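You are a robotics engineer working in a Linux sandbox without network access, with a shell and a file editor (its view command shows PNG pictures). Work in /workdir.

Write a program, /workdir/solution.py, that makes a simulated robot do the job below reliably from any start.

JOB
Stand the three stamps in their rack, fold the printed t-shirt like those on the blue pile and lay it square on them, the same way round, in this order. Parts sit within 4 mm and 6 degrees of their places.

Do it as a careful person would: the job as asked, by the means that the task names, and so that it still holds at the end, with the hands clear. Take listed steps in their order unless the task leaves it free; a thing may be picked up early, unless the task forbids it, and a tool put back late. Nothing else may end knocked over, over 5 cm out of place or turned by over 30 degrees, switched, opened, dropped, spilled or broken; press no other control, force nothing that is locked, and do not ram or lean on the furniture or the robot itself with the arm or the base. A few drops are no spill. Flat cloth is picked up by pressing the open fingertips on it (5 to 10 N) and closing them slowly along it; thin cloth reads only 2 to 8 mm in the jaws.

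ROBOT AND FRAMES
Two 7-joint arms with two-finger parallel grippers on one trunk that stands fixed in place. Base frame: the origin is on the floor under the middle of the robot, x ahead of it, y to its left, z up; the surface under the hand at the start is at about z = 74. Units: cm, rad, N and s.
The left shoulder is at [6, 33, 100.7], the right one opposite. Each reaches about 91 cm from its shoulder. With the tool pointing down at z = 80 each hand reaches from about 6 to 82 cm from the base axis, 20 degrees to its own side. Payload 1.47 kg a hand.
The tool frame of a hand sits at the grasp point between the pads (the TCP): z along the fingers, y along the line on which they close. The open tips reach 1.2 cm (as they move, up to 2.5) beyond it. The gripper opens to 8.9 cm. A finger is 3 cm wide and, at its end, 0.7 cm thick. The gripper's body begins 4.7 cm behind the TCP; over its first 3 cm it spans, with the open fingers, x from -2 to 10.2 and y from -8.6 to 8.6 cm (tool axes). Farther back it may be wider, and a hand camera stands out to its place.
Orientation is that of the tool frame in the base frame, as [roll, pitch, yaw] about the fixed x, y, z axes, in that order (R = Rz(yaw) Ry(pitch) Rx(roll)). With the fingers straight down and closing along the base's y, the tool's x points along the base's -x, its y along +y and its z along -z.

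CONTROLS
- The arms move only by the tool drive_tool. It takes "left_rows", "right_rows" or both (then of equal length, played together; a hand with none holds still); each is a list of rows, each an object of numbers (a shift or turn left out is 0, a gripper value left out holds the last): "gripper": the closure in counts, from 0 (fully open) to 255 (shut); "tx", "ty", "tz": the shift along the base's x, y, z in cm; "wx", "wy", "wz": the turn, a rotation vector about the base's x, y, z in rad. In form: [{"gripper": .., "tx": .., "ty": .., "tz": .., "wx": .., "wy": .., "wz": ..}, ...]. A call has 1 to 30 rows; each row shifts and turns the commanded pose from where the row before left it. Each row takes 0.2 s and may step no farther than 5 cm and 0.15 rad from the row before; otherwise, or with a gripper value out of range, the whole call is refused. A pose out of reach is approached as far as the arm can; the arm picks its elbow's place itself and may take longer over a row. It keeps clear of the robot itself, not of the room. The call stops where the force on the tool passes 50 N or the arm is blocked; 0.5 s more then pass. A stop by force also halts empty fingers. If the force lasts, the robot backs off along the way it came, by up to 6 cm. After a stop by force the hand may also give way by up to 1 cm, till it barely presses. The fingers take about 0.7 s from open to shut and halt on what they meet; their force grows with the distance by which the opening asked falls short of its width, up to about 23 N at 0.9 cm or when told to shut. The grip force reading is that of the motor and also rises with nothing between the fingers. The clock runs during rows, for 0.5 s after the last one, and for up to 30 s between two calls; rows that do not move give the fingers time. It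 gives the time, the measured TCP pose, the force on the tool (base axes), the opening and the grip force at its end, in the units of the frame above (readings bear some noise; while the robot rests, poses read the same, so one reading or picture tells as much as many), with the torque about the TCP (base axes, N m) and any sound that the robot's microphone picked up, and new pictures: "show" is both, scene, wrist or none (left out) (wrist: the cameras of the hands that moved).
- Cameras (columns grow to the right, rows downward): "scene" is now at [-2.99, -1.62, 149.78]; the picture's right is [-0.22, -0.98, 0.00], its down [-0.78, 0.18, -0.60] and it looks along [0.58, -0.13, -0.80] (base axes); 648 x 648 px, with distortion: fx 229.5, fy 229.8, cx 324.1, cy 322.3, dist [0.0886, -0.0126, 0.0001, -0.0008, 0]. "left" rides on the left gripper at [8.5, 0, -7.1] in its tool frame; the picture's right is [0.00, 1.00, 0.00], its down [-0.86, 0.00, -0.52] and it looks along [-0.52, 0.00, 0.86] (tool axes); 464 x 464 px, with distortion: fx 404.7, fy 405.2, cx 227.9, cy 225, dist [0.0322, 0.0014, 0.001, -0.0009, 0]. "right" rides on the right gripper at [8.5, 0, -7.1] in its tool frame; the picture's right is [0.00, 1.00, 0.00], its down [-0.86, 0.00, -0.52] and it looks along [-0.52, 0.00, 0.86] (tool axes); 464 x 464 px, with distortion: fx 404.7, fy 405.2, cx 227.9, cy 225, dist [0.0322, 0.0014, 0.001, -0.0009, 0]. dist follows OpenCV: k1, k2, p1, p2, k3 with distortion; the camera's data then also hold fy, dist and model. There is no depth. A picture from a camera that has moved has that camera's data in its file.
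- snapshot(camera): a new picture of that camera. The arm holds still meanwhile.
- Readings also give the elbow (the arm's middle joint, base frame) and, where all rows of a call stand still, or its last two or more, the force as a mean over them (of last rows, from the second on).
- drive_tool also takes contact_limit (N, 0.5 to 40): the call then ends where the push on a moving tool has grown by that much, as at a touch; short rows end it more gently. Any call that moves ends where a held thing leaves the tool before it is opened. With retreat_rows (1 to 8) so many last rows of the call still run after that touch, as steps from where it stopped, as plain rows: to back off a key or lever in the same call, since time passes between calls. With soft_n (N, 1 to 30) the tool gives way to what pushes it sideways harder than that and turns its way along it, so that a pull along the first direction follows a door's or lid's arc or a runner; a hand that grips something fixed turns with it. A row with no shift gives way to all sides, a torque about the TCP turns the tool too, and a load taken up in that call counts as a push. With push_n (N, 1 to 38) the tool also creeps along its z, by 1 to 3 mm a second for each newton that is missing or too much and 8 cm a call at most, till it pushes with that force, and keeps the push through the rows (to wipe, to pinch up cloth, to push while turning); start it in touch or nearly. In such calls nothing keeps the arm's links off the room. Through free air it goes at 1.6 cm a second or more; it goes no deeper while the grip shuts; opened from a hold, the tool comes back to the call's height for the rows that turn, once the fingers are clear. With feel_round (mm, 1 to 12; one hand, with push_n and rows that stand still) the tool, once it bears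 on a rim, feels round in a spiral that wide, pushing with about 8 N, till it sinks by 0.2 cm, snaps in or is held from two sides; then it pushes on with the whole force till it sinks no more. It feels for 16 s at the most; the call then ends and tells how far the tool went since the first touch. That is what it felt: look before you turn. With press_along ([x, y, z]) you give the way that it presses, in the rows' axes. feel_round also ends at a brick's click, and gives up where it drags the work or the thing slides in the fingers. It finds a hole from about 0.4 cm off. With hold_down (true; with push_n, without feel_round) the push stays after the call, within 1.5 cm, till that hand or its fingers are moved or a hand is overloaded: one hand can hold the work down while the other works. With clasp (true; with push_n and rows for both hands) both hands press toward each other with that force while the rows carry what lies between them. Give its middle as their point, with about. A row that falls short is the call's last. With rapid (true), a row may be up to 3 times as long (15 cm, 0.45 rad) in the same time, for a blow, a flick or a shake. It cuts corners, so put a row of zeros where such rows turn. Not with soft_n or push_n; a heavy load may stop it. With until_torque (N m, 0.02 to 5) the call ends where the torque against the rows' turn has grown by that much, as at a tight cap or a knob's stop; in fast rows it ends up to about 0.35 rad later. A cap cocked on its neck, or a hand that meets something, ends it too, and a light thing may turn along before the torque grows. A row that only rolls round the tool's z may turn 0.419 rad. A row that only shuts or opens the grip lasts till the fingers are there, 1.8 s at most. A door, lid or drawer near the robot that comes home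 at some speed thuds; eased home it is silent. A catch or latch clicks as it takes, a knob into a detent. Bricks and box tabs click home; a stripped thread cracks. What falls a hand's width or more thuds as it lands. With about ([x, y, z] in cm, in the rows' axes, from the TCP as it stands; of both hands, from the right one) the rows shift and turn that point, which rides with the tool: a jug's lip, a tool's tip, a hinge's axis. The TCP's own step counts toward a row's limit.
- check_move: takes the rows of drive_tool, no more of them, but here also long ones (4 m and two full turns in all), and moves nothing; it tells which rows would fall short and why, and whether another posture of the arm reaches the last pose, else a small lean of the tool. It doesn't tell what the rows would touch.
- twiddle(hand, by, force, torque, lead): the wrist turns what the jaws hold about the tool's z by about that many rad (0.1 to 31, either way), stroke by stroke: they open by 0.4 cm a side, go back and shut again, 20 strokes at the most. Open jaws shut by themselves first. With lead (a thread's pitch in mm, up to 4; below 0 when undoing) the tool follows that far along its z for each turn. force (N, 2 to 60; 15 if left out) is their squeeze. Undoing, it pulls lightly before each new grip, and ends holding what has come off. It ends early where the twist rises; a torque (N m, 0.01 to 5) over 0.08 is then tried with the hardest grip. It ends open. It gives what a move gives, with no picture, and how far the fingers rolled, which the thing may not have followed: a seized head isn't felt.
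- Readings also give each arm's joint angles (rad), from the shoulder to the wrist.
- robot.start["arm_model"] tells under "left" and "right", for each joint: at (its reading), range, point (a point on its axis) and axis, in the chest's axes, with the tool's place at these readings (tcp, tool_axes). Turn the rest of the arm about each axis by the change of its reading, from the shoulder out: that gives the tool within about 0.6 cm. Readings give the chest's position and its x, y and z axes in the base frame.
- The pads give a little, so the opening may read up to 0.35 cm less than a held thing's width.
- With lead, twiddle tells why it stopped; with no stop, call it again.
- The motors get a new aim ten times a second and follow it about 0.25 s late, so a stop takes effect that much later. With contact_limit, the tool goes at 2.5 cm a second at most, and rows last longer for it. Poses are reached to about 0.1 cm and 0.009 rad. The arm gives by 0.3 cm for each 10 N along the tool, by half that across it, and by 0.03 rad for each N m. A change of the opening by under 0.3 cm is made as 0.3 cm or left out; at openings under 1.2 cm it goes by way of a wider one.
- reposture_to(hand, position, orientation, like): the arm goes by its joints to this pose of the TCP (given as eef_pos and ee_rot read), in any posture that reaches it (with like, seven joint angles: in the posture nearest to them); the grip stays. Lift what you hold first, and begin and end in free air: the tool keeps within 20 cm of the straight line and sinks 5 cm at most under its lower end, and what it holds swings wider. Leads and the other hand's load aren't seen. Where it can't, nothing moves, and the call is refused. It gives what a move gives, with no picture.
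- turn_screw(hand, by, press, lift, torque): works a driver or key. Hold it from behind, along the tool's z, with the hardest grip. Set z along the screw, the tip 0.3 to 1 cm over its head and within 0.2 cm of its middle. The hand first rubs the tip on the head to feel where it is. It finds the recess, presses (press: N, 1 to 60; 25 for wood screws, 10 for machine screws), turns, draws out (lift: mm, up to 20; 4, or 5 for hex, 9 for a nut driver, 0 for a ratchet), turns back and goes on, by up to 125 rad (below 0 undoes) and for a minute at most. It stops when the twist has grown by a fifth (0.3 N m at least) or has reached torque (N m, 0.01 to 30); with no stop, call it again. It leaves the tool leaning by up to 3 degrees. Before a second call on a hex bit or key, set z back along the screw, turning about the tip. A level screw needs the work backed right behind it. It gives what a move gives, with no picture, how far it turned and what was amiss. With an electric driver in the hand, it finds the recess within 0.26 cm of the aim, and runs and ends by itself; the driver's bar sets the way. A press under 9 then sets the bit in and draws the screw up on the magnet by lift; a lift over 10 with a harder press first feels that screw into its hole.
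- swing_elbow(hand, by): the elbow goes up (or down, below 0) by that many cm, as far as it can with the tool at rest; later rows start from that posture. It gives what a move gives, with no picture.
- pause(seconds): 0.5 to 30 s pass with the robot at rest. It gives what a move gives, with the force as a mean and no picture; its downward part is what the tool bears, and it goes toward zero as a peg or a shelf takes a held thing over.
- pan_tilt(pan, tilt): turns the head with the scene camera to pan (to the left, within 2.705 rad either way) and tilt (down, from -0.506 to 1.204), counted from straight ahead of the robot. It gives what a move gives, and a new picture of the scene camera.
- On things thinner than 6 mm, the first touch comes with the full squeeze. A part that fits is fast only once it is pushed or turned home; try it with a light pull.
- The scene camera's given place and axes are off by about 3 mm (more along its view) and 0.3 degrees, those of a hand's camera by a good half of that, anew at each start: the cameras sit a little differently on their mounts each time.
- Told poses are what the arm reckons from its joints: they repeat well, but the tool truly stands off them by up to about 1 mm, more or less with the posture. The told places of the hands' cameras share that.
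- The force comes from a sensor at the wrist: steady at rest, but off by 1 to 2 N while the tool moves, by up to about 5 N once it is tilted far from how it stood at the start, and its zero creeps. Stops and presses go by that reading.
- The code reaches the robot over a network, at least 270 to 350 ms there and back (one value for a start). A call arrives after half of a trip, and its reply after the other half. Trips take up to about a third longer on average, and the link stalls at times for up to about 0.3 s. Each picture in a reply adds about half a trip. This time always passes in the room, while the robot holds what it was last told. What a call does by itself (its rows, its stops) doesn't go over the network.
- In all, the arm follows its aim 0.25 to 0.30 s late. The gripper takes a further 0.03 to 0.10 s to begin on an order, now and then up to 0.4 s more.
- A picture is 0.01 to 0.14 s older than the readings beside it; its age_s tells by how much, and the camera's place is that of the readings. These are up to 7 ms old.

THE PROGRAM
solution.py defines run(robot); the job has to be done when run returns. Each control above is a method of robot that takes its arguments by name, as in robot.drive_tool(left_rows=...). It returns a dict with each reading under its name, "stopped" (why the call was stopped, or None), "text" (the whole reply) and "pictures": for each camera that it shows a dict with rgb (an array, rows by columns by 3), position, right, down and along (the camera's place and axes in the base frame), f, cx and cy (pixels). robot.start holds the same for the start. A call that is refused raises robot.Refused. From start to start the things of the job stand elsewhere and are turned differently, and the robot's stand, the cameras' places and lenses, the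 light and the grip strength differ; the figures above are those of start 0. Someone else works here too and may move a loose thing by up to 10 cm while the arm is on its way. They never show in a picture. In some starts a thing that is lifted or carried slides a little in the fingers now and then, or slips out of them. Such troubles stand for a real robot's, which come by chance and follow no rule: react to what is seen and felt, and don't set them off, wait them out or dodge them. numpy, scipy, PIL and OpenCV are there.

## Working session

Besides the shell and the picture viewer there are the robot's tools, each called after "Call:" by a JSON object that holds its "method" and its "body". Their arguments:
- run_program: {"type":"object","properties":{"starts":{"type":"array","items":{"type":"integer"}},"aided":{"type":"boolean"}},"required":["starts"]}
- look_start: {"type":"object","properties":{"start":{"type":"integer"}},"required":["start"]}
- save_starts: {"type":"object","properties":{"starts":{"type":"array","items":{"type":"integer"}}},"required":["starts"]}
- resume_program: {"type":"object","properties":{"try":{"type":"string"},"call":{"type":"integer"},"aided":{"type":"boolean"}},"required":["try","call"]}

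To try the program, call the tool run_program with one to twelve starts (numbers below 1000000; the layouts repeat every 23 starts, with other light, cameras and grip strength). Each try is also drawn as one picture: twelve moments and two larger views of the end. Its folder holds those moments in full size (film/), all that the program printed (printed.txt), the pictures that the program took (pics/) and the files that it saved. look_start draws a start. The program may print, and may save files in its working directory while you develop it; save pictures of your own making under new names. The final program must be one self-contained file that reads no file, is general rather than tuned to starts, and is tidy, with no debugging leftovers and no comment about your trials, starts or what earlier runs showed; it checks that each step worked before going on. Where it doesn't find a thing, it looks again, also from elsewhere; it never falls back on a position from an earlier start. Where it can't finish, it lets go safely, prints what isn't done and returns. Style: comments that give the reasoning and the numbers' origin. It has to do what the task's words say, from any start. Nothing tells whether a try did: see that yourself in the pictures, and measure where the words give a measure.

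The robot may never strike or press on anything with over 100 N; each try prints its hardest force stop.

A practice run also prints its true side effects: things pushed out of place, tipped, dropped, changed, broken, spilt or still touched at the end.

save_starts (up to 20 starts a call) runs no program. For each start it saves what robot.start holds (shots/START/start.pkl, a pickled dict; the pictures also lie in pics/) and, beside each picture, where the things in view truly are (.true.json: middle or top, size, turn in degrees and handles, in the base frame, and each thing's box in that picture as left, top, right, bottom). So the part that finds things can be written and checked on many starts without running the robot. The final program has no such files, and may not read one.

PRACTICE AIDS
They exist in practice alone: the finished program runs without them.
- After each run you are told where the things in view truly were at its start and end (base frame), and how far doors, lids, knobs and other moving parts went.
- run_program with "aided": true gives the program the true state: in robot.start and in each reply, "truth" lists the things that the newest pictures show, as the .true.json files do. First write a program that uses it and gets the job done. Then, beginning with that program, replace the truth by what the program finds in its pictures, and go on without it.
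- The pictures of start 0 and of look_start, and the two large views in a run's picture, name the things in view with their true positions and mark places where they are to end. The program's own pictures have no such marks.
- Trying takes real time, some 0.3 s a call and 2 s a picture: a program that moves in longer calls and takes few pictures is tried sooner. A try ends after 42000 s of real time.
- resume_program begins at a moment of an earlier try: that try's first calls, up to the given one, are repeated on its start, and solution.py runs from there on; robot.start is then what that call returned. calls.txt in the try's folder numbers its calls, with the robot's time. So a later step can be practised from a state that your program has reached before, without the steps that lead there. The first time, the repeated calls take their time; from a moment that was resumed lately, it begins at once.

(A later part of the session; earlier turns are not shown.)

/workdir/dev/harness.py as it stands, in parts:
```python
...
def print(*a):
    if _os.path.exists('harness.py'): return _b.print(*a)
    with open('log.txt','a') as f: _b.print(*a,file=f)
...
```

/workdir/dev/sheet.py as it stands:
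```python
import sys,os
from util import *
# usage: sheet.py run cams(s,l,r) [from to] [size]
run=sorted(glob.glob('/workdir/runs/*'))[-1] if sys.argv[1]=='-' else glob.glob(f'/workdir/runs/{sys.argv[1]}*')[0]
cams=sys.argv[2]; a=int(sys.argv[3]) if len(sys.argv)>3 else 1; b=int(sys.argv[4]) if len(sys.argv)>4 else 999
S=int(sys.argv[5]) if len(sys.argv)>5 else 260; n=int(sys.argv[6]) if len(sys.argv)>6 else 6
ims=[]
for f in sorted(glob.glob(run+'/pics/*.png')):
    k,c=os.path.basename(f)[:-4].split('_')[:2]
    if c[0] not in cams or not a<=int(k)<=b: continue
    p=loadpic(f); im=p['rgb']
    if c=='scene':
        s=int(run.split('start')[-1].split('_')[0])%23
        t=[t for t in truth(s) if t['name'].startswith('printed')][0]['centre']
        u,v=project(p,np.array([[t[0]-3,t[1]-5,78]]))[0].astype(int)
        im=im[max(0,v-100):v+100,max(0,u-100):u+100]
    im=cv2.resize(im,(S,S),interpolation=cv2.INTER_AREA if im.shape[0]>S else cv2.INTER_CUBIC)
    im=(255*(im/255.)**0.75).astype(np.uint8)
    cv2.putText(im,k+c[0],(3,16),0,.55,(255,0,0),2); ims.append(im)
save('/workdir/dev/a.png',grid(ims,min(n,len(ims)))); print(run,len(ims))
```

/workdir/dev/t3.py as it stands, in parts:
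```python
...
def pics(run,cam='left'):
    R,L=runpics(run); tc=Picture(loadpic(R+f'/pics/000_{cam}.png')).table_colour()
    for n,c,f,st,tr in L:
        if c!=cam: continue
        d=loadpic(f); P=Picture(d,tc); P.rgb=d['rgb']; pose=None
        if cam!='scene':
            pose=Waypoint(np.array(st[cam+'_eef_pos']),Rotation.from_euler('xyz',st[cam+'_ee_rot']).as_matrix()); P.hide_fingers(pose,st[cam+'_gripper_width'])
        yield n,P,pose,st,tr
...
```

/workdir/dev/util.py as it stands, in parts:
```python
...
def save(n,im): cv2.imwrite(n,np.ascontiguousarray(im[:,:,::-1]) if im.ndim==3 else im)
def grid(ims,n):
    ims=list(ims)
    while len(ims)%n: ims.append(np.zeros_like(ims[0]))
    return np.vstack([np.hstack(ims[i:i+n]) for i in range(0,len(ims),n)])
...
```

Call:
{"method": "run_program", "body": {"starts": [1,2,3,4,6,7,8,9,10,13,14,17], "aided": true}}

```text
start 1: the program ran to its end; ended at 272 s after 128 calls; force stops 0; side effects: none; picture: runs/008_start1/film.png
truly, at the start (base frame, cm): stamp rack middle [43.0, 39.3, 75.0], turned 146.0 degrees; carved stamp middle [45.3, 7.9, 76.3], turned -146.0 degrees; carved stamp middle [48.5, 17.3, 76.3], turned -104.0 degrees; carved stamp middle [62.3, 16.2, 76.3], turned -65.0 degrees; printed t-shirt middle [55.1, -15.0, 74.2], its own corners (two of the hem, then the upper outer ends) [[32.0, 1.7, 74.2], [32.0, -31.6, 74.2], [66.6, -40.2, 74.3], [66.6, 10.2, 74.3]], the middle of its top edge [75.4, -15.0, 74.2], 100% lying open
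truly, at the end (base frame, cm): stamp rack middle [43.0, 39.1, 75.0], turned 146.0 degrees; carved stamp middle [39.5, 34.0, 77.3], turned -34.0 degrees; carved stamp middle [43.1, 39.1, 77.3], turned -34.0 degrees; carved stamp middle [46.5, 44.3, 77.3], turned -34.0 degrees; printed t-shirt middle [55.1, -15.0, 74.2], its own corners (two of the hem, then the upper outer ends) [[32.0, 1.7, 74.2], [32.0, -31.6, 74.2], [66.6, -40.2, 74.3], [66.6, 10.2, 74.3]], the middle of its top edge [75.4, -15.0, 74.2], 100% lying open; folded blue t-shirt middle [52.0, -52.9, 77.1], turned -94.0 degrees; folded blue t-shirt middle [53.0, -54.1, 75.0], turned -96.0 degrees

start 2: the program ran to its end; ended at 124 s after 53 calls; force stops 0; side effects: none; picture: runs/008_start2/film.png
truly, at the start (base frame, cm): stamp rack middle [73.5, 23.8, 75.0], turned -161.0 degrees; carved stamp middle [58.0, 36.3, 76.3], turned -142.0 degrees; carved stamp middle [43.6, 17.3, 76.3], turned -40.0 degrees; carved stamp middle [63.2, 20.9, 76.3], turned 4.0 degrees; printed t-shirt middle [65.1, -15.0, 74.2], its own corners (two of the hem, then the upper outer ends) [[42.0, 1.7, 74.2], [42.0, -31.6, 74.2], [76.6, -40.2, 74.3], [76.6, 10.2, 74.3]], the middle of its top edge [85.4, -15.0, 74.2], 100% lying open; folded blue t-shirt middle [56.2, -48.6, 77.1], turned -95.0 degrees
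truly, at the end (base frame, cm): stamp rack middle [73.5, 23.8, 75.0], turned -161.0 degrees; carved stamp middle [71.4, 29.7, 77.3], turned -160.0 degrees; carved stamp middle [75.6, 18.0, 77.3], turned 19.0 degrees; carved stamp middle [73.5, 23.8, 77.3], turned 20.0 degrees; printed t-shirt middle [65.1, -15.0, 74.2], its own corners (two of the hem, then the upper outer ends) [[42.0, 1.7, 74.2], [42.0, -31.6, 74.2], [76.6, -40.2, 74.3], [76.6, 10.2, 74.3]], the middle of its top edge [85.4, -15.0, 74.2], 100% lying open; folded blue t-shirt middle [56.2, -48.6, 77.1], turned -95.0 degrees

start 3: the program ran to its end; ended at 121 s after 53 calls; force stops 0; side effects: none; picture: runs/008_start3/film.png
truly, at the start (base frame, cm): stamp rack middle [66.5, 21.9, 75.0], turned -172.0 degrees; carved stamp middle [53.7, 10.3, 76.3], turned 59.0 degrees; carved stamp middle [51.5, 27.2, 76.3], turned 165.0 degrees; carved stamp middle [43.0, 14.1, 76.3], turned -87.0 degrees; printed t-shirt middle [65.1, -15.0, 74.2], its own corners (two of the hem, then the upper outer ends) [[42.0, 1.7, 74.2], [42.0, -31.6, 74.2], [76.6, -40.2, 74.3], [76.6, 10.2, 74.3]], the middle of its top edge [85.4, -15.0, 74.2], 100% lying open
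truly, at the end (base frame, cm): stamp rack middle [66.4, 21.9, 75.0], turned -173.0 degrees; carved stamp middle [67.2, 15.7, 77.3], turned 7.0 degrees; carved stamp middle [66.5, 21.8, 77.3], turned -173.0 degrees; carved stamp middle [65.7, 28.0, 77.3], turned 7.0 degrees; printed t-shirt middle [65.1, -15.0, 74.2], its own corners (two of the hem, then the upper outer ends) [[42.0, 1.7, 74.2], [42.0, -31.6, 74.2], [76.6, -40.2, 74.3], [76.6, 10.2, 74.3]], the middle of its top edge [85.4, -15.0, 74.2], 100% lying open

start 4: the program ran to its end; ended at 118 s after 50 calls; force stops 0; side effects: none; picture: runs/008_start4/film.png
truly, at the start (base frame, cm): stamp rack middle [65.5, 29.1, 75.0], turned -174.0 degrees; carved stamp middle [44.8, 11.5, 76.3], turned 112.0 degrees; carved stamp middle [55.7, -0.6, 76.3], turned -89.0 degrees; carved stamp middle [48.2, 4.2, 76.3], turned -172.0 degrees; printed t-shirt middle [65.1, -25.0, 74.2], its own corners (two of the hem, then the upper outer ends) [[42.0, -8.3, 74.2], [42.0, -41.6, 74.2], [76.6, -50.2, 74.3], [76.6, 0.2, 74.3]], the middle of its top edge [85.4, -25.0, 74.2], 100% lying open
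truly, at the end (base frame, cm): stamp rack middle [65.5, 29.1, 75.0], turned -174.0 degrees; carved stamp middle [65.6, 29.1, 77.3], turned -174.0 degrees; carved stamp middle [66.2, 23.0, 77.3], turned 6.0 degrees; carved stamp middle [65.0, 35.2, 77.3], turned -174.0 degrees; printed t-shirt middle [65.1, -25.0, 74.2], its own corners (two of the hem, then the upper outer ends) [[42.0, -8.3, 74.2], [42.0, -41.6, 74.2], [76.6, -50.2, 74.3], [76.6, 0.2, 74.3]], the middle of its top edge [85.4, -25.0, 74.2], 100% lying open

start 6: the program ran to its end; ended at 115 s after 50 calls; force stops 0; side effects: none; picture: runs/008_start6/film.png
truly, at the start (base frame, cm): stamp rack middle [71.0, 27.4, 75.0], turned -111.0 degrees; carved stamp middle [70.2, 15.3, 76.3], turned 98.0 degrees; carved stamp middle [57.0, 2.0, 76.3], turned -91.0 degrees; carved stamp middle [51.9, 19.0, 76.3], turned -20.0 degrees; printed t-shirt middle [65.1, -20.0, 74.2], its own corners (two of the hem, then the upper outer ends) [[42.0, -3.3, 74.2], [42.0, -36.6, 74.2], [76.6, -45.2, 74.3], [76.6, 5.2, 74.3]], the middle of its top edge [85.4, -20.0, 74.2], 100% lying open
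truly, at the end (base frame, cm): stamp rack middle [71.0, 27.4, 75.0], turned -111.0 degrees; carved stamp middle [71.0, 27.4, 77.3], turned 69.0 degrees; carved stamp middle [76.8, 25.2, 77.3], turned -111.0 degrees; carved stamp middle [65.2, 29.6, 77.3], turned 70.0 degrees; printed t-shirt middle [65.1, -20.0, 74.2], its own corners (two of the hem, then the upper outer ends) [[42.0, -3.3, 74.2], [42.0, -36.6, 74.2], [76.6, -45.2, 74.3], [76.6, 5.2, 74.3]], the middle of its top edge [85.4, -20.0, 74.2], 100% lying open

start 7: the program ran to its end; ended at 122 s after 56 calls; force stops 0; side effects: none; picture: runs/008_start7/film.png
truly, at the start (base frame, cm): stamp rack middle [54.9, 11.7, 75.0], turned -85.0 degrees; carved stamp middle [38.0, 11.6, 76.3], turned -103.0 degrees; carved stamp middle [40.2, -4.3, 76.3], turned 2.0 degrees; carved stamp middle [51.1, -10.3, 76.3], turned -4.0 degrees; printed t-shirt middle [60.1, -30.0, 74.2], its own corners (two of the hem, then the upper outer ends) [[37.0, -13.3, 74.2], [37.0, -46.6, 74.2], [71.6, -55.2, 74.3], [71.6, -4.8, 74.3]], the middle of its top edge [80.4, -30.0, 74.2], 100% lying open
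truly, at the end (base frame, cm): stamp rack middle [54.9, 11.7, 75.0], turned -85.0 degrees; carved stamp middle [61.1, 12.3, 77.3], turned -85.0 degrees; carved stamp middle [48.7, 11.1, 77.3], turned 95.0 degrees; carved stamp middle [54.8, 11.7, 77.3], turned 96.0 degrees; printed t-shirt middle [60.1, -30.0, 74.2], its own corners (two of the hem, then the upper outer ends) [[37.0, -13.3, 74.2], [37.0, -46.6, 74.2], [71.6, -55.2, 74.3], [71.6, -4.8, 74.3]], the middle of its top edge [80.4, -30.0, 74.2], 100% lying open

start 8: the program ran to its end; ended at 196 s after 98 calls; force stops 0; side effects: none; picture: runs/008_start8/film.png
truly, at the start (base frame, cm): stamp rack middle [45.6, 27.4, 75.0], turned -86.0 degrees; carved stamp middle [43.1, 6.3, 76.3], turned 58.0 degrees; carved stamp middle [40.4, 15.7, 76.3], turned -69.0 degrees; carved stamp middle [60.0, 15.8, 76.3], turned 151.0 degrees; printed t-shirt middle [55.1, -20.0, 74.2], its own corners (two of the hem, then the upper outer ends) [[32.0, -3.3, 74.2], [32.0, -36.6, 74.2], [66.6, -45.2, 74.3], [66.6, 5.2, 74.3]], the middle of its top edge [75.4, -20.0, 74.2], 100% lying open
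truly, at the end (base frame, cm): stamp rack middle [45.7, 27.4, 75.0], turned -86.0 degrees; carved stamp middle [39.4, 26.9, 77.3], turned 94.0 degrees; carved stamp middle [45.6, 27.3, 77.3], turned -86.0 degrees; carved stamp middle [51.9, 27.7, 77.3], turned 94.0 degrees; printed t-shirt middle [55.1, -20.0, 74.2], its own corners (two of the hem, then the upper outer ends) [[32.0, -3.3, 74.2], [32.0, -36.6, 74.2], [66.6, -45.2, 74.3], [66.6, 5.2, 74.3]], the middle of its top edge [75.4, -20.0, 74.2], 100% lying open; folded blue t-shirt middle [46.9, -54.8, 77.1], turned -91.0 degrees; folded blue t-shirt middle [47.9, -55.7, 75.0], turned -93.0 degrees

start 9: the program ran to its end; ended at 143 s after 68 calls; force stops 0; side effects: none; picture: runs/008_start9/film.png
truly, at the start (base frame, cm): stamp rack middle [62.5, 24.0, 75.0], turned 95.0 degrees; carved stamp middle [47.7, 0.7, 76.3], turned -170.0 degrees; carved stamp middle [70.3, 9.9, 76.3], turned -106.0 degrees; carved stamp middle [46.3, 25.6, 76.3], turned -16.0 degrees; printed t-shirt middle [65.1, -20.0, 74.2], its own corners (two of the hem, then the upper outer ends) [[42.0, -3.3, 74.2], [42.0, -36.6, 74.2], [76.6, -45.2, 74.3], [76.6, 5.2, 74.3]], the middle of its top edge [85.4, -20.0, 74.2], 100% lying open
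truly, at the end (base frame, cm): stamp rack middle [62.5, 24.1, 75.0], turned 95.0 degrees; carved stamp middle [56.3, 23.6, 77.3], turned -85.0 degrees; carved stamp middle [68.7, 24.5, 77.3], turned -85.0 degrees; carved stamp middle [62.4, 24.1, 77.3], turned -85.0 degrees; printed t-shirt middle [65.1, -20.0, 74.2], its own corners (two of the hem, then the upper outer ends) [[42.0, -3.3, 74.2], [42.0, -36.6, 74.2], [76.6, -45.2, 74.3], [76.6, 5.2, 74.3]], the middle of its top edge [85.4, -20.0, 74.2], 100% lying open; folded blue t-shirt middle [54.4, -56.4, 77.1], turned -77.0 degrees

start 10: the program ran to its end; ended at 123 s after 56 calls; force stops 0; side effects: none; picture: runs/008_start10/film.png
truly, at the start (base frame, cm): stamp rack middle [59.4, 32.5, 75.0], turned 93.0 degrees; carved stamp middle [55.1, 8.2, 76.3], turned -180.0 degrees; carved stamp middle [63.7, 22.2, 76.3], turned -40.0 degrees; carved stamp middle [44.8, 16.0, 76.3], turned -17.0 degrees; printed t-shirt middle [60.1, -15.0, 74.2], its own corners (two of the hem, then the upper outer ends) [[37.0, 1.7, 74.2], [37.0, -31.6, 74.2], [71.6, -40.2, 74.3], [71.6, 10.2, 74.3]], the middle of its top edge [80.4, -15.0, 74.2], 100% lying open
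truly, at the end (base frame, cm): stamp rack middle [59.4, 32.5, 75.0], turned 93.0 degrees; carved stamp middle [53.2, 32.2, 77.3], turned -87.0 degrees; carved stamp middle [65.6, 32.9, 77.3], turned -87.0 degrees; carved stamp middle [59.5, 32.6, 77.3], turned 93.0 degrees; printed t-shirt middle [60.1, -15.0, 74.2], its own corners (two of the hem, then the upper outer ends) [[37.0, 1.7, 74.2], [37.0, -31.6, 74.2], [71.6, -40.2, 74.3], [71.6, 10.2, 74.3]], the middle of its top edge [80.4, -15.0, 74.2], 100% lying open; folded blue t-shirt middle [50.3, -52.8, 77.1], turned -85.0 degrees; folded blue t-shirt middle [51.6, -53.3, 75.0], turned -88.0 degrees

start 13: the program ran to its end; ended at 114 s after 50 calls; force stops 0; side effects: none; picture: runs/008_start13/film.png
truly, at the start (base frame, cm): stamp rack middle [67.7, 10.6, 75.0], turned -88.0 degrees; carved stamp middle [59.9, 20.1, 76.3], turned -46.0 degrees; carved stamp middle [45.5, -6.5, 76.3], turned 19.0 degrees; carved stamp middle [58.3, -0.7, 76.3], turned -76.0 degrees; printed t-shirt middle [60.1, -30.0, 74.2], its own corners (two of the hem, then the upper outer ends) [[37.0, -13.3, 74.2], [37.0, -46.6, 74.2], [71.6, -55.2, 74.3], [71.6, -4.8, 74.3]], the middle of its top edge [80.4, -30.0, 74.2], 100% lying open
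truly, at the end (base frame, cm): stamp rack middle [67.7, 10.6, 75.0], turned -88.0 degrees; carved stamp middle [73.9, 10.8, 77.3], turned -89.0 degrees; carved stamp middle [61.5, 10.5, 77.3], turned 91.0 degrees; carved stamp middle [67.7, 10.6, 77.3], turned -88.0 degrees; printed t-shirt middle [60.1, -30.0, 74.2], its own corners (two of the hem, then the upper outer ends) [[37.0, -13.3, 74.2], [37.0, -46.6, 74.2], [71.6, -55.2, 74.3], [71.6, -4.8, 74.3]], the middle of its top edge [80.4, -30.0, 74.2], 100% lying open

start 14: the program ran to its end; ended at 125 s after 56 calls; force stops 0; side effects: none; picture: runs/008_start14/film.png
truly, at the start (base frame, cm): stamp rack middle [62.9, 20.0, 75.0], turned 112.0 degrees; carved stamp middle [47.5, 8.0, 76.3], turned -3.0 degrees; carved stamp middle [64.9, -4.1, 76.3], turned 113.0 degrees; carved stamp middle [54.3, -3.6, 76.3], turned 10.0 degrees; printed t-shirt middle [70.1, -30.0, 74.2], its own corners (two of the hem, then the upper outer ends) [[47.0, -13.3, 74.2], [47.0, -46.6, 74.2], [81.6, -55.2, 74.3], [81.6, -4.8, 74.3]], the middle of its top edge [90.4, -30.0, 74.2], 100% lying open
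truly, at the end (base frame, cm): stamp rack middle [62.9, 20.0, 75.0], turned 112.0 degrees; carved stamp middle [57.1, 17.7, 77.3], turned -68.0 degrees; carved stamp middle [68.6, 22.4, 77.3], turned 112.0 degrees; carved stamp middle [63.0, 20.1, 77.3], turned 112.0 degrees; printed t-shirt middle [70.1, -30.0, 74.2], its own corners (two of the hem, then the upper outer ends) [[47.0, -13.3, 74.2], [47.0, -46.6, 74.2], [81.6, -55.2, 74.3], [81.6, -4.8, 74.3]], the middle of its top edge [90.4, -30.0, 74.2], 100% lying open

start 17: the program ran to its end; ended at 269 s after 131 calls; force stops 0; side effects: none; picture: runs/008_start17/film.png
truly, at the start (base frame, cm): stamp rack middle [64.4, 28.6, 75.0], turned -5.0 degrees; carved stamp middle [55.9, 32.5, 76.3], turned -2.0 degrees; carved stamp middle [42.4, 20.5, 76.3], turned 58.0 degrees; carved stamp middle [54.0, 17.4, 76.3], turned 122.0 degrees; printed t-shirt middle [65.1, -10.0, 74.2], its own corners (two of the hem, then the upper outer ends) [[42.0, 6.7, 74.2], [42.0, -26.6, 74.2], [76.6, -35.2, 74.3], [76.6, 15.2, 74.3]], the middle of its top edge [85.4, -10.0, 74.2], 100% lying open
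truly, at the end (base frame, cm): stamp rack middle [64.4, 28.4, 75.0], turned -4.0 degrees; carved stamp middle [63.9, 22.1, 77.3], turned -4.0 degrees; carved stamp middle [64.4, 28.3, 77.3], turned -5.0 degrees; carved stamp middle [65.0, 34.5, 77.3], turned 176.0 degrees; printed t-shirt middle [65.1, -10.0, 74.2], its own corners (two of the hem, then the upper outer ends) [[42.0, 6.7, 74.2], [42.0, -26.6, 74.2], [76.6, -35.2, 74.3], [76.6, 15.2, 74.3]], the middle of its top edge [85.4, -10.0, 74.2], 100% lying open; folded blue t-shirt middle [56.6, -46.6, 77.1], turned -79.0 degrees
```

```bash
cd /workdir/runs; for s in 1 17 8 9; do echo == $s; grep -E '^   #|TROUBLE|REFUSED|slid|thud|leave' 008_start$s/log.txt | grep -v handle | cut -c1-150; done; for s in 1 2 3 4 6 7 8 9 10 13 14 17; do tail -2 008_start$s/log.txt | head -1 | cut -c1-25; done
```

```text
== 1
   # table [27.8, -85.0, 55.0]
   # rack [42.93, 39.32, 74.0, 146.18] 0.67
   # spot_stamp [48.34, 17.37, 74.0, 76.21] 0.83 [0.63, 0.48]
   # grip 0.0 90.0 0.0 0.0
   # pick [48.17, 17.3, 74.0, 75.18] 0.59
   # held [-0.01, 0.02, 4.55] [0.1, -0.05, 0.0] 0.53
   # pocket [0.09, -0.18, 0.0] 0.56
   # down 0.99 [-0.03, 0.01, -0.41]
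   # bears [4.71, -3.17, 0.0] [0.9, 0.6, 2.9]
   # down 0.99 [0.11, 0.03, -0.41]
   # bears [-0.83, 0.08, 0.0] [-0.4, -0.8, 4.2]
   # down 0.98 [0.06, 0.04, -0.42]
   # bears [-1.51, -2.66, 0.0] [-0.3, -0.6, 3.4]
   # down 0.94 [0.05, -0.02, -0.46]
   # bears [9.31, -1.39, 0.0] [0.2, -0.3, 0.7]
   # down 0.97 [0.06, 0.07, -0.43]
   # bears [-1.78, 1.76, 0.0] [-1.1, 1.0, 5.9]
   # down 0.97 [-0.01, 0.06, -0.43]
   # bears [4.67, -1.78, 0.0] [1.0, 0.6, 3.0]
   # down 0.97 [0.06, -0.05, -0.43]
   # bears [-1.84, 3.22, 0.0] [0.4, -0.5, 3.7]
   # rack [42.89, 39.25, 74.0, 145.89] 0.68
   # spot_stamp [48.5, 17.4, 74.0, 76.51] 0.84 [0.64, 0.48]
   # grip 0.0 90.0 0.0 0.0
   # pick [48.51, 17.25, 74.0, 75.89] 0.59
   # held [0.0, -0.0, 4.47] [-0.09, -0.01, 0.0] 0.51
   # pocket [0.07, -0.13, 0.0] 0.47
   # down 2.02 [0.29, 0.37, 0.62]
   # bears [-0.42, 2.78, 0.0] [-1.0, 0.5, 4.8]
   # down 1.92 [0.35, 0.34, 0.52]
   # bears [-0.6, -1.04, 0.0] [-2.0, -0.3, 4.3]
   # down 1.93 [0.36, 0.32, 0.53]
   # bears [1.42, -0.52, 0.0] [-1.7, -0.5, 4.2]
   # down 1.92 [0.31, 0.4, 0.52]
   # bears [-0.74, -0.65, 0.0] [-1.7, -0.8, 4.6]
   # down 1.88 [0.39, 0.38, 0.48]
   # bears [-0.81, 0.24, 0.0] [-1.5, -0.5, 4.4]
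   # down 1.88 [0.47, 0.27, 0.48]
   # bears [-0.19, 0.22, 0.0] [-1.5, -0.1, 5.9]
   # down 1.88 [0.42, 0.16, 0.48]
   # bears [3.04, 1.7, 0.0] [0.2, -0.7, 3.5]
   # rack [42.86, 39.11, 74.0, 145.74] 0.68
   # spot_stamp [62.13, 16.17, 74.0, 115.61] 0.87 [0.65, 0.37]
   # grip 0.0 90.0 0.0 0.0
   # pick [62.09, 15.95, 74.0, 115.4] 0.59
   # held [-0.0, 0.11, 4.56] [0.11, 0.13, 0.0] 0.54
   # pocket [0.1, -0.14, 0.0] 0.57
   # down 1.01 [0.03, 0.04, -0.39]
   # bears [3.19, -2.32, 0.0] [-1.0, -1.4, 6.1]
   # down 0.02 [-0.03, 0.0, -1.38]
   # rack [42.91, 39.13, 74.0, 145.96] 0.62
   # spot_stamp [48.24, 17.51, 74.0, 78.19] 0.84 [0.64, 0.42]
   # grip 1.0 90.0 0.0 0.0
   # pick [48.26, 17.39, 74.0, 78.19] 0.57
   # held [-0.02, 0.01, 4.57] [-0.06, 0.02, 0.0] 0.51
   # pocket [0.05, -0.11, 0.0] 0.6
   # down -0.01 [0.06, 0.01, -1.41]
   # rack [42.9, 39.06, 74.0, 145.88] 0.59
   # spot_stamp [45.16, 7.93, 74.0, 34.09] 0.87 [0.63, 0.41]
   # grip 2.0 90.0 0.0 0.0
   # pick [45.09, 7.99, 74.0, 33.88] 0.55
   # held [-0.01, 0.14, 4.53] [0.1, 0.15, 0.0] 0.51
   # pocket [0.04, -0.05, 0.0] 0.62
   # down 0.99 [0.1, -0.03, -0.41]
   # bears [2.61, -1.95, 0.0] [-0.4, -0.5, 4.4]
   # down 0.04 [-0.05, -0.04, -1.36]
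   # rack [42.89, 39.14, 74.0, 145.81] 0.52
== 17
   # table [37.8, -80.0, 60.0]
   # rack [64.58, 28.51, 74.0, 174.56] 0.74
   # spot_stamp [53.89, 17.18, 74.0, 122.58] 0.85 [0.73, 0.44]
   # grip 0.0 0.0 0.0 0.0
   # pick [54.01, 17.18, 74.0, 122.79] 0.68
   # held [-0.05, 0.07, 4.44] [-0.04, 0.09, 0.0] 0.56
   # pocket [-0.12, -0.02, 0.0] 0.57
   # down 0.95 [-0.01, -0.0, -0.45]
   # bears [3.01, -1.89, 0.0] [-1.4, -0.5, 4.4]
   # down 1.01 [0.1, -0.01, -0.39]
   # bears [-2.38, -3.25, 0.0] [-0.6, -0.7, 4.1]
   # down 1.02 [0.11, 0.04, -0.38]
   # bears [-3.38, -6.84, 0.0] [-0.7, -0.3, 1.3]
   # down -0.01 [0.06, 0.06, -1.41]
   # rack [64.4, 28.29, 74.0, 174.56] 0.68
   # spot_stamp [55.97, 32.31, 74.0, 178.02] 0.86 [0.71, 0.43]
   # grip 2.0 0.0 0.0 0.0
   # pick [56.08, 32.4, 74.0, 178.44] 0.65
   # held [-0.03, 0.07, 4.52] [-0.04, 0.06, 0.0] 0.51
   # pocket [-0.05, -0.03, 0.0] 0.57
   # down 0.55 [0.04, -0.02, -0.85]
   # bears [0.57, 0.45, 0.0] [-0.5, 0.0, 4.3]
   # down 0.56 [0.03, 0.03, -0.84]
   # bears [-0.39, -3.06, 0.0] [-2.3, 0.0, 5.1]
   # down 0.54 [0.04, 0.01, -0.86]
   # bears [1.01, -0.19, 0.0] [-1.8, 0.2, 4.8]
   # down 0.58 [-0.08, -0.02, -0.82]
   # bears [2.16, 0.32, 0.0] [-2.0, 0.2, 5.0]
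   # down 0.57 [0.02, -0.01, -0.83]
   # bears [2.74, 1.17, 0.0] [-0.3, 0.0, 4.1]
   # down 0.57 [0.04, -0.03, -0.83]
   # bears [-2.18, -1.08, 0.0] [-3.0, 0.4, 5.2]
   # down 0.55 [-0.02, -0.02, -0.85]
   # bears [1.16, 1.65, 0.0] [-1.3, 0.3, 4.6]
   # rack [64.65, 28.24, 74.0, 175.66] 0.75
   # spot_stamp [55.85, 32.09, 74.0, 178.02] 0.87 [0.7, 0.49]
   # grip 2.0 0.0 0.0 0.0
   # pick [55.91, 32.2, 74.0, 178.02] 0.68
   # held [0.02, 0.02, 4.55] [0.16, 0.07, 0.0] 0.52
   # pocket [-0.11, -0.04, 0.0] 0.56
   # down 1.02 [0.08, -0.08, -0.38]
   # bears [2.7, -0.14, 0.0] [0.1, -0.3, 4.3]
   # down 1.02 [0.03, -0.08, -0.38]
   # bears [3.5, 0.18, 0.0] [0.3, -0.3, 4.4]
   # down 0.99 [0.11, -0.02, -0.41]
   # bears [-1.5, 0.95, 0.0] [-0.4, 0.1, 4.1]
   # down 1.0 [0.01, -0.03, -0.4]
   # bears [-0.69, 1.72, 0.0] [-0.5, 0.4, 3.8]
   # down 1.03 [0.06, -0.08, -0.37]
   # bears [-1.29, 1.63, 0.0] [-0.6, 0.2, 4.0]
   # down 0.98 [0.02, -0.05, -0.42]
   # bears [2.49, -2.55, 0.0] [-0.2, -0.4, 4.0]
   # down 1.0 [0.05, -0.03, -0.4]
   # bears [-0.06, -1.48, 0.0] [-0.4, -0.2, 4.0]
   # rack [64.65, 28.26, 74.0, 175.74] 0.74
   # spot_stamp [55.92, 31.88, 74.0, 178.02] 0.87 [0.7, 0.48]
   # grip 2.0 0.0 0.0 0.0
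   # pick [56.07, 31.95, 74.0, 178.02] 0.67
   # held [0.01, 0.08, 4.49] [-0.04, 0.08, 0.0] 0.53
   # pocket [-0.1, -0.03, 0.0] 0.58
   # down 0.03 [0.0, -0.07, -1.37]
   # rack [64.65, 28.23, 74.0, 175.37] 0.68
   # spot_stamp [42.38, 20.28, 74.0, 58.02] 0.84 [0.71, 0.49]
   # grip 1.0 180.0 180.0 0.0
   # pick [42.53, 20.59, 74.0, 58.23] 0.68
   # held [-0.03, 0.05, 4.5] [0.05, 0.09, 0.0] 0.54
   # pocket [-0.12, 0.02, 0.0] 0.57
   # down -0.0 [0.01, -0.05, -1.4]
   # rack [64.59, 28.18, 74.0, 175.52] 0.64
== 8
   # table [28.3, -90.0, 50.0]
   # rack [45.29, 27.3, 74.0, 93.97] 0.72
   # spot_stamp [59.8, 15.68, 74.0, 151.21] 0.83 [0.66, 0.5]
   # grip 0.0 90.0 0.0 0.0
   # pick [60.06, 15.68, 74.0, 151.83] 0.62
   # held [0.04, 0.13, 4.51] [0.02, 0.14, 0.0] 0.55
   # pocket [0.2, -0.15, 0.0] 0.56
   # down 0.99 [0.05, 0.04, -0.41]
   # bears [0.93, -0.97, 0.0] [0.1, 0.2, 3.6]
   # down 0.97 [-0.01, -0.02, -0.43]
   # bears [-2.5, 0.84, 0.0] [0.0, 0.0, 3.3]
   # down 0.97 [0.07, -0.08, -0.43]
   # bears [-3.7, 3.12, 0.0] [0.1, 0.6, 5.1]
   # down 0.01 [-0.0, -0.11, -1.39]
   # rack [45.32, 27.34, 74.0, 94.04] 0.68
   # spot_stamp [40.16, 15.64, 74.0, 111.81] 0.84 [0.69, 0.42]
   # grip 1.0 90.0 0.0 0.0
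   # pick [40.5, 15.59, 74.0, 111.4] 0.65
   # held [0.0, 0.15, 4.54] [-0.02, 0.17, 0.0] 0.53
   # pocket [0.21, -0.16, 0.0] 0.6
   # down -0.0 [-0.02, -0.01, -1.4]
   # rack [45.42, 27.36, 74.0, 94.04] 0.62
   # spot_stamp [42.88, 6.25, 74.0, 58.93] 0.83 [0.68, 0.43]
   # grip 2.0 90.0 0.0 0.0
   # pick [42.94, 6.2, 74.0, 57.9] 0.62
   # held [-0.02, 0.19, 4.54] [0.06, 0.17, 0.0] 0.61
   # pocket [0.13, -0.13, 0.0] 0.58
   # down 0.97 [0.02, -0.04, -0.43]
   # bears [1.35, 4.61, 0.0] [-0.5, 0.2, 2.5]
   # down 0.97 [0.08, 0.03, -0.43]
   # bears [1.01, -1.93, 0.0] [-2.1, 0.5, 5.0]
   # down 1.01 [0.01, 0.07, -0.39]
   # bears [1.19, 2.04, 0.0] [-1.5, 0.4, 4.8]
   # down 1.0 [0.07, -0.03, -0.4]
   # bears [-1.71, -1.92, 0.0] [-0.1, 0.3, 3.6]
   # down 1.03 [-0.02, 0.07, -0.37]
   # bears [1.07, 3.02, 0.0] [-1.6, 0.6, 4.8]
   # down 0.98 [0.05, 0.06, -0.42]
   # bears [-0.42, 3.81, 0.0] [0.2, 0.5, 3.7]
   # down 1.0 [0.04, -0.05, -0.4]
   # bears [-0.39, -2.38, 0.0] [-0.9, 0.3, 3.3]
   # rack [45.45, 27.32, 74.0, 94.04] 0.65
   # spot_stamp [42.7, 6.17, 74.0, 59.09] 0.82 [0.67, 0.42]
   # grip 2.0 90.0 0.0 0.0
   # pick [42.75, 6.13, 74.0, 58.88] 0.65
   # held [0.0, 0.19, 4.49] [0.13, 0.14, 0.0] 0.58
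   # pocket [0.16, -0.09, 0.0] 0.6
   # down 1.0 [0.04, -0.05, -0.4]
   # bears [2.48, -4.06, 0.0] [-1.3, -1.5, 3.8]
   # down -0.01 [-0.04, 0.02, -1.41]
   # rack [45.42, 27.34, 74.0, 94.04] 0.56
== 9
   # table [37.8, -90.5, 49.5]
   # rack [62.44, 23.81, 74.0, 94.48] 0.72
   # spot_stamp [70.26, 9.63, 74.0, 74.24] 0.86 [0.67, 0.49]
   # grip 0.0 90.0 0.0 0.0
   # pick [70.28, 9.58, 74.0, 73.4] 0.6
   # held [0.02, 0.17, 4.46] [-0.07, 0.19, 0.0] 0.55
   # pocket [0.21, -0.02, 0.0] 0.64
   # down 1.02 [0.06, -0.11, -0.38]
   # bears [-2.66, 2.81, 0.0] [-0.6, 0.4, 5.2]
   # down 0.98 [-0.02, -0.01, -0.42]
   # bears [-0.82, -1.8, 0.0] [-0.6, 0.3, 4.0]
   # down 0.03 [0.01, -0.06, -1.37]
   # rack [62.41, 23.86, 74.0, 94.78] 0.65
   # spot_stamp [46.29, 25.34, 74.0, 163.33] 0.86 [0.67, 0.47]
   # grip 1.0 0.0 0.0 0.0
   # pick [46.41, 25.25, 74.0, 163.33] 0.65
   # held [0.06, 0.26, 4.52] [-0.04, 0.24, 0.0] 0.55
   # pocket [-0.06, 0.05, 0.0] 0.6
   # down 1.05 [0.04, 0.05, -0.35]
   # bears [1.11, -1.86, 0.0] [-0.8, 0.4, 4.4]
   # down 1.02 [-0.03, 0.02, -0.38]
   # bears [-5.23, 2.37, 0.0] [0.4, 0.3, -0.5]
   # down 1.03 [0.09, 0.0, -0.37]
   # bears [1.34, -1.85, 0.0] [-1.9, 0.4, 5.1]
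   # down 0.02 [0.12, -0.04, -1.38]
   # rack [62.3, 23.86, 74.0, 94.41] 0.64
   # spot_stamp [47.55, 0.55, 74.0, 9.7] 0.86 [0.7, 0.45]
   # grip 2.0 90.0 0.0 0.0
   # pick [47.54, 0.62, 74.0, 9.91] 0.67
   # held [-0.01, 0.12, 4.54] [-0.07, 0.14, 0.0] 0.56
   # pocket [0.35, -0.02, 0.0] 0.67
   # down 1.03 [0.07, 0.04, -0.37]
   # bears [-2.4, -1.96, 0.0] [-0.7, 0.4, 4.7]
   # down 0.06 [0.05, -0.05, -1.34]
   # rack [62.36, 23.85, 74.0, 94.63] 0.56
@127 [272|288] repos l:[3
@52 [123|121] repos l:[35
@52 [121|120] repos l:[36
@49 [117|115] repos l:[35
@49 [114|113] repos l:[35
@55 [122|124] repos l:[35
@97 [196|208] repos l:[36
@67 [142|151] repos l:[35
@55 [122|125] repos l:[35
@49 [113|111] repos l:[35
@55 [124|126] repos l:[35
@130 [268|289] repos l:[3
```

```bash
cd /workdir/dev && grep -n -E "@(1[0-9]|3[5-9]|4[0-9]|5[0-2]) " ../runs/008_start1/log.txt | cut -c1-260 | head -40; python3 sheet.py 008_start1 l 1 30 310 5; ls ../runs/008_start1/pics | grep png | head -40 | tr '\n' ' '
```

```text
15:@10 snapshot left 
18:@11 [23|20] repos l:[48.28, 17.31, 89.55] F[0.0, 0.1, 0.1] w8.87 e[12, 31, 130] j[0.2, 0.0, 0.2, 2.2, -0.0, 0.9, 0.1] 
19:@12 [24|23] drive l:[48.36, 17.38, 84.82] F[-0.1, -0.2, 0.0] w3.81 e[14, 31, 129] j[0.2, 0.1, 0.2, 2.3, -0.0, 0.8, 0.1] left 
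21:@13 [28|26] drive l:[48.19, 17.38, 78.52] F[0.1, -0.1, 0.0] w3.81 e[18, 30, 128] j[0.2, 0.3, 0.2, 2.3, -0.1, 0.6, 0.2] left 
22:@14 [31|29] drive l:[48.2, 17.37, 78.55] F[0.0, -0.2, 0.0] w2.01 e[18, 30, 128] j[0.2, 0.3, 0.2, 2.3, -0.1, 0.6, 0.2] left 
24:@15 [35|34] drive l:[46.37, 44.46, 84.9] F[0.0, -0.1, -0.3] w2.01 e[12, 34, 130] j[-0.1, 0.0, -0.1, 2.4, 0.0, 0.7, 0.7] left 
26:@16 [38|36] drive l:[46.49, 44.3, 80.94] F[-0.2, -0.1, -0.2] w2.01 e[14, 35, 129] j[-0.1, 0.1, -0.1, 2.4, 0.0, 0.6, 0.7] 
27:@17 [39|39] drive l:[46.43, 44.32, 80.54] F[0.1, -0.2, 0.4] w2.01 e[14, 35, 129] j[-0.1, 0.1, -0.1, 2.4, 0.0, 0.6, 0.7] left stopped in row 5 (left hand): the force on the tool changed by as much as was asked; the commanded pose now lies on the row's line, 
29:@18 [41|41] drive l:[46.52, 44.35, 80.53] F[0.9, 0.6, 2.9] w2.01 e[14, 35, 129] j[-0.1, 0.1, -0.1, 2.4, 0.0, 0.6, 0.7] 
31:@19 [43|43] drive l:[46.34, 44.08, 80.67] F[0.2, -0.1, -0.5] w2.01 e[14, 35, 129] j[-0.1, 0.1, -0.1, 2.4, 0.0, 0.6, 0.7] 
57:@35 [71|78] drive l:[46.55, 44.1, 80.52] F[0.3, 0.1, 0.4] w2.01 e[15, 35, 129] j[-0.1, 0.1, -0.1, 2.4, 0.0, 0.6, 0.7] left stopped in row 5 (left hand): the force on the tool changed by as much as was asked; the commanded pose now lies on the row's line, as
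59:@36 [73|81] drive l:[46.54, 44.13, 80.51] F[0.4, -0.5, 3.7] w2.01 e[15, 35, 129] j[-0.1, 0.1, -0.1, 2.4, 0.0, 0.6, 0.7] 
61:@37 snapshot scene 
62:@38 [78|87] drive l:[48.32, 17.3, 84.63] F[0.1, 0.0, -0.3] w2.01 e[14, 31, 129] j[0.2, 0.1, 0.2, 2.3, -0.0, 0.8, 0.2] left 
63:@39 [82|91] drive l:[48.36, 17.37, 79.18] F[-0.1, 0.1, 0.7] w2.01 e[18, 30, 128] j[0.2, 0.2, 0.2, 2.3, -0.1, 0.6, 0.2] stopped in row 16 (left hand): the force on the tool changed by as much as was asked; the commanded pose now lies on the row's line, as fa
64:@40 [84|94] drive l:[48.27, 17.32, 91.25] F[0.3, -0.1, -0.3] w3.4 e[11, 31, 130] j[0.2, 0.0, 0.2, 2.2, -0.0, 0.9, 0.1] 
65:@41 [88|96] repos l:[39.85, 41.4, 93.58] F[0.5, 0.5, -1.0] w3.4 e[0, 22, 128] j[-0.9, -0.6, 0.4, 2.7, 0.9, 1.0, -1.7] 
66:@42 snapshot left 
71:@43 [91|99] repos l:[36.01, 35.98, 115.97] F[0.4, -0.2, -0.1] w3.4 e[-4, 32, 129] j[-0.1, -0.5, -0.0, 2.0, -0.0, 1.7, -1.7] 
72:@44 snapshot scene 
73:@45 [93|102] repos l:[47.08, 20.53, 92.48] F[0.6, 0.0, -1.3] w3.4 e[6, 33, 130] j[0.1, -0.2, 0.0, 2.5, 0.7, 0.8, -1.7] 
74:@46 snapshot left 
77:@47 [97|105] repos l:[48.5, 17.38, 89.52] F[0.2, -0.2, 0.0] w3.4 e[12, 31, 130] j[0.1, 0.0, 0.2, 2.2, -0.0, 0.9, 0.1] 
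78:@48 [99|107] drive l:[48.52, 17.4, 84.92] F[0.1, -0.2, 0.1] w3.81 e[14, 31, 129] j[0.1, 0.1, 0.2, 2.3, -0.0, 0.8, 0.2] left 
80:@49 [103|110] drive l:[48.46, 17.26, 78.46] F[0.2, -0.1, 0.1] w3.81 e[18, 30, 128] j[0.1, 0.3, 0.2, 2.3, -0.1, 0.6, 0.2] left 
81:@50 [105|113] drive l:[48.47, 17.24, 78.47] F[0.1, -0.1, 0.0] w2.01 e[18, 30, 128] j[0.1, 0.3, 0.2, 2.3, -0.1, 0.6, 0.2] left 
83:@51 [110|118] drive l:[46.31, 44.37, 84.91] F[0.4, -0.2, -0.4] w2.01 e[11, 35, 130] j[-0.2, 0.0, -0.1, 2.4, 0.0, 0.7, 0.7] left 
85:@52 [112|121] drive l:[46.68, 44.59, 81.62] F[-2.0, 5.1, 13.4] w2.01 e[14, 35, 129] j[-0.2, 0.1, -0.1, 2.4, 0.0, 0.6, 0.7] 
/workdir/runs/008_start10 8
000_left.png 000_right.png 000_scene.png 004_scene.png 005_scene.png 007_left.png 010_scene.png 012_left.png 015_left.png 016_left.png 018_left.png 019_left.png 022_left.png 026_left.png 030_left.png 034_left.png 038_left.png 042_left.png 046_left.png 049_scene.png 050_left.png 056_left.png 058_scene.png 060_left.png 063_left.png 064_left.png 066_left.png 067_left.png 070_left.png 074_left.png 077_left.png 081_left.png 084_left.png 088_left.png 092_left.png 094_scene.png 095_left.png 100_left.png 103_scene.png 105_left.png 
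```

```bash
cd /workdir/dev && sed -i "s#glob.glob(f'/workdir/runs/{sys.argv\[1\]}\*')\[0\]#sorted(glob.glob(f'/workdir/runs/{sys.argv[1]}*'))[0]#" sheet.py && cat > t7.py <<'EOF'
from t3 import *
run=sys.argv[1]; want=list(map(int,sys.argv[2:]))
ims=[]
for n,P,pose,st,tr in pics(run):
    if n not in want: continue
    im=(255*(P.rgb/255.)**.7).astype(np.uint8).copy(); cv2.putText(im,str(n),(3,16),0,.55,(255,0,0),2); ims.append(im)
    S=[t for t in tr if t['name']=='carved stamp']
    if S:
        h=min(S,key=lambda s:np.linalg.norm(s['centre']-pose.pos)); print(n,pose.pos,h['centre'],h['yaw'],h['tilt'],((h['centre']-pose.pos)@pose.rot).round(2))
save('a.png',grid(ims,4))
EOF
python3 t7.py 008_start1 12 14 15 17 48 50 51 53
```

```text
12 [48.36 17.38 84.82] [48.5, 17.3, 76.3] -104.0 0 [0.15 0.05 8.52]
14 [48.2  17.37 78.55] [48.5, 17.3, 76.3] -105.0 0 [ 0.31 -0.01  2.25]
15 [46.37 44.46 84.9 ] [46.5, 44.7, 82.7] -34.0 0 [ 0.27 -0.02  2.2 ]
17 [46.43 44.32 80.54] [46.6, 44.6, 78.3] -34.0 0 [ 0.33 -0.02  2.24]
48 [48.52 17.4  84.92] [48.6, 17.3, 76.3] -104.0 0 [0.13 0.11 8.62]
50 [48.47 17.24 78.47] [48.6, 17.3, 76.3] -104.0 0 [ 0.1  -0.08  2.17]
51 [46.31 44.37 84.91] [46.4, 44.4, 81.0] -34.0 5 [0.08 0.04 3.91]
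53 [46.71 44.64 81.49] [46.6, 44.5, 77.8] -34.0 15 [-0.2  -0.05  3.69]
```

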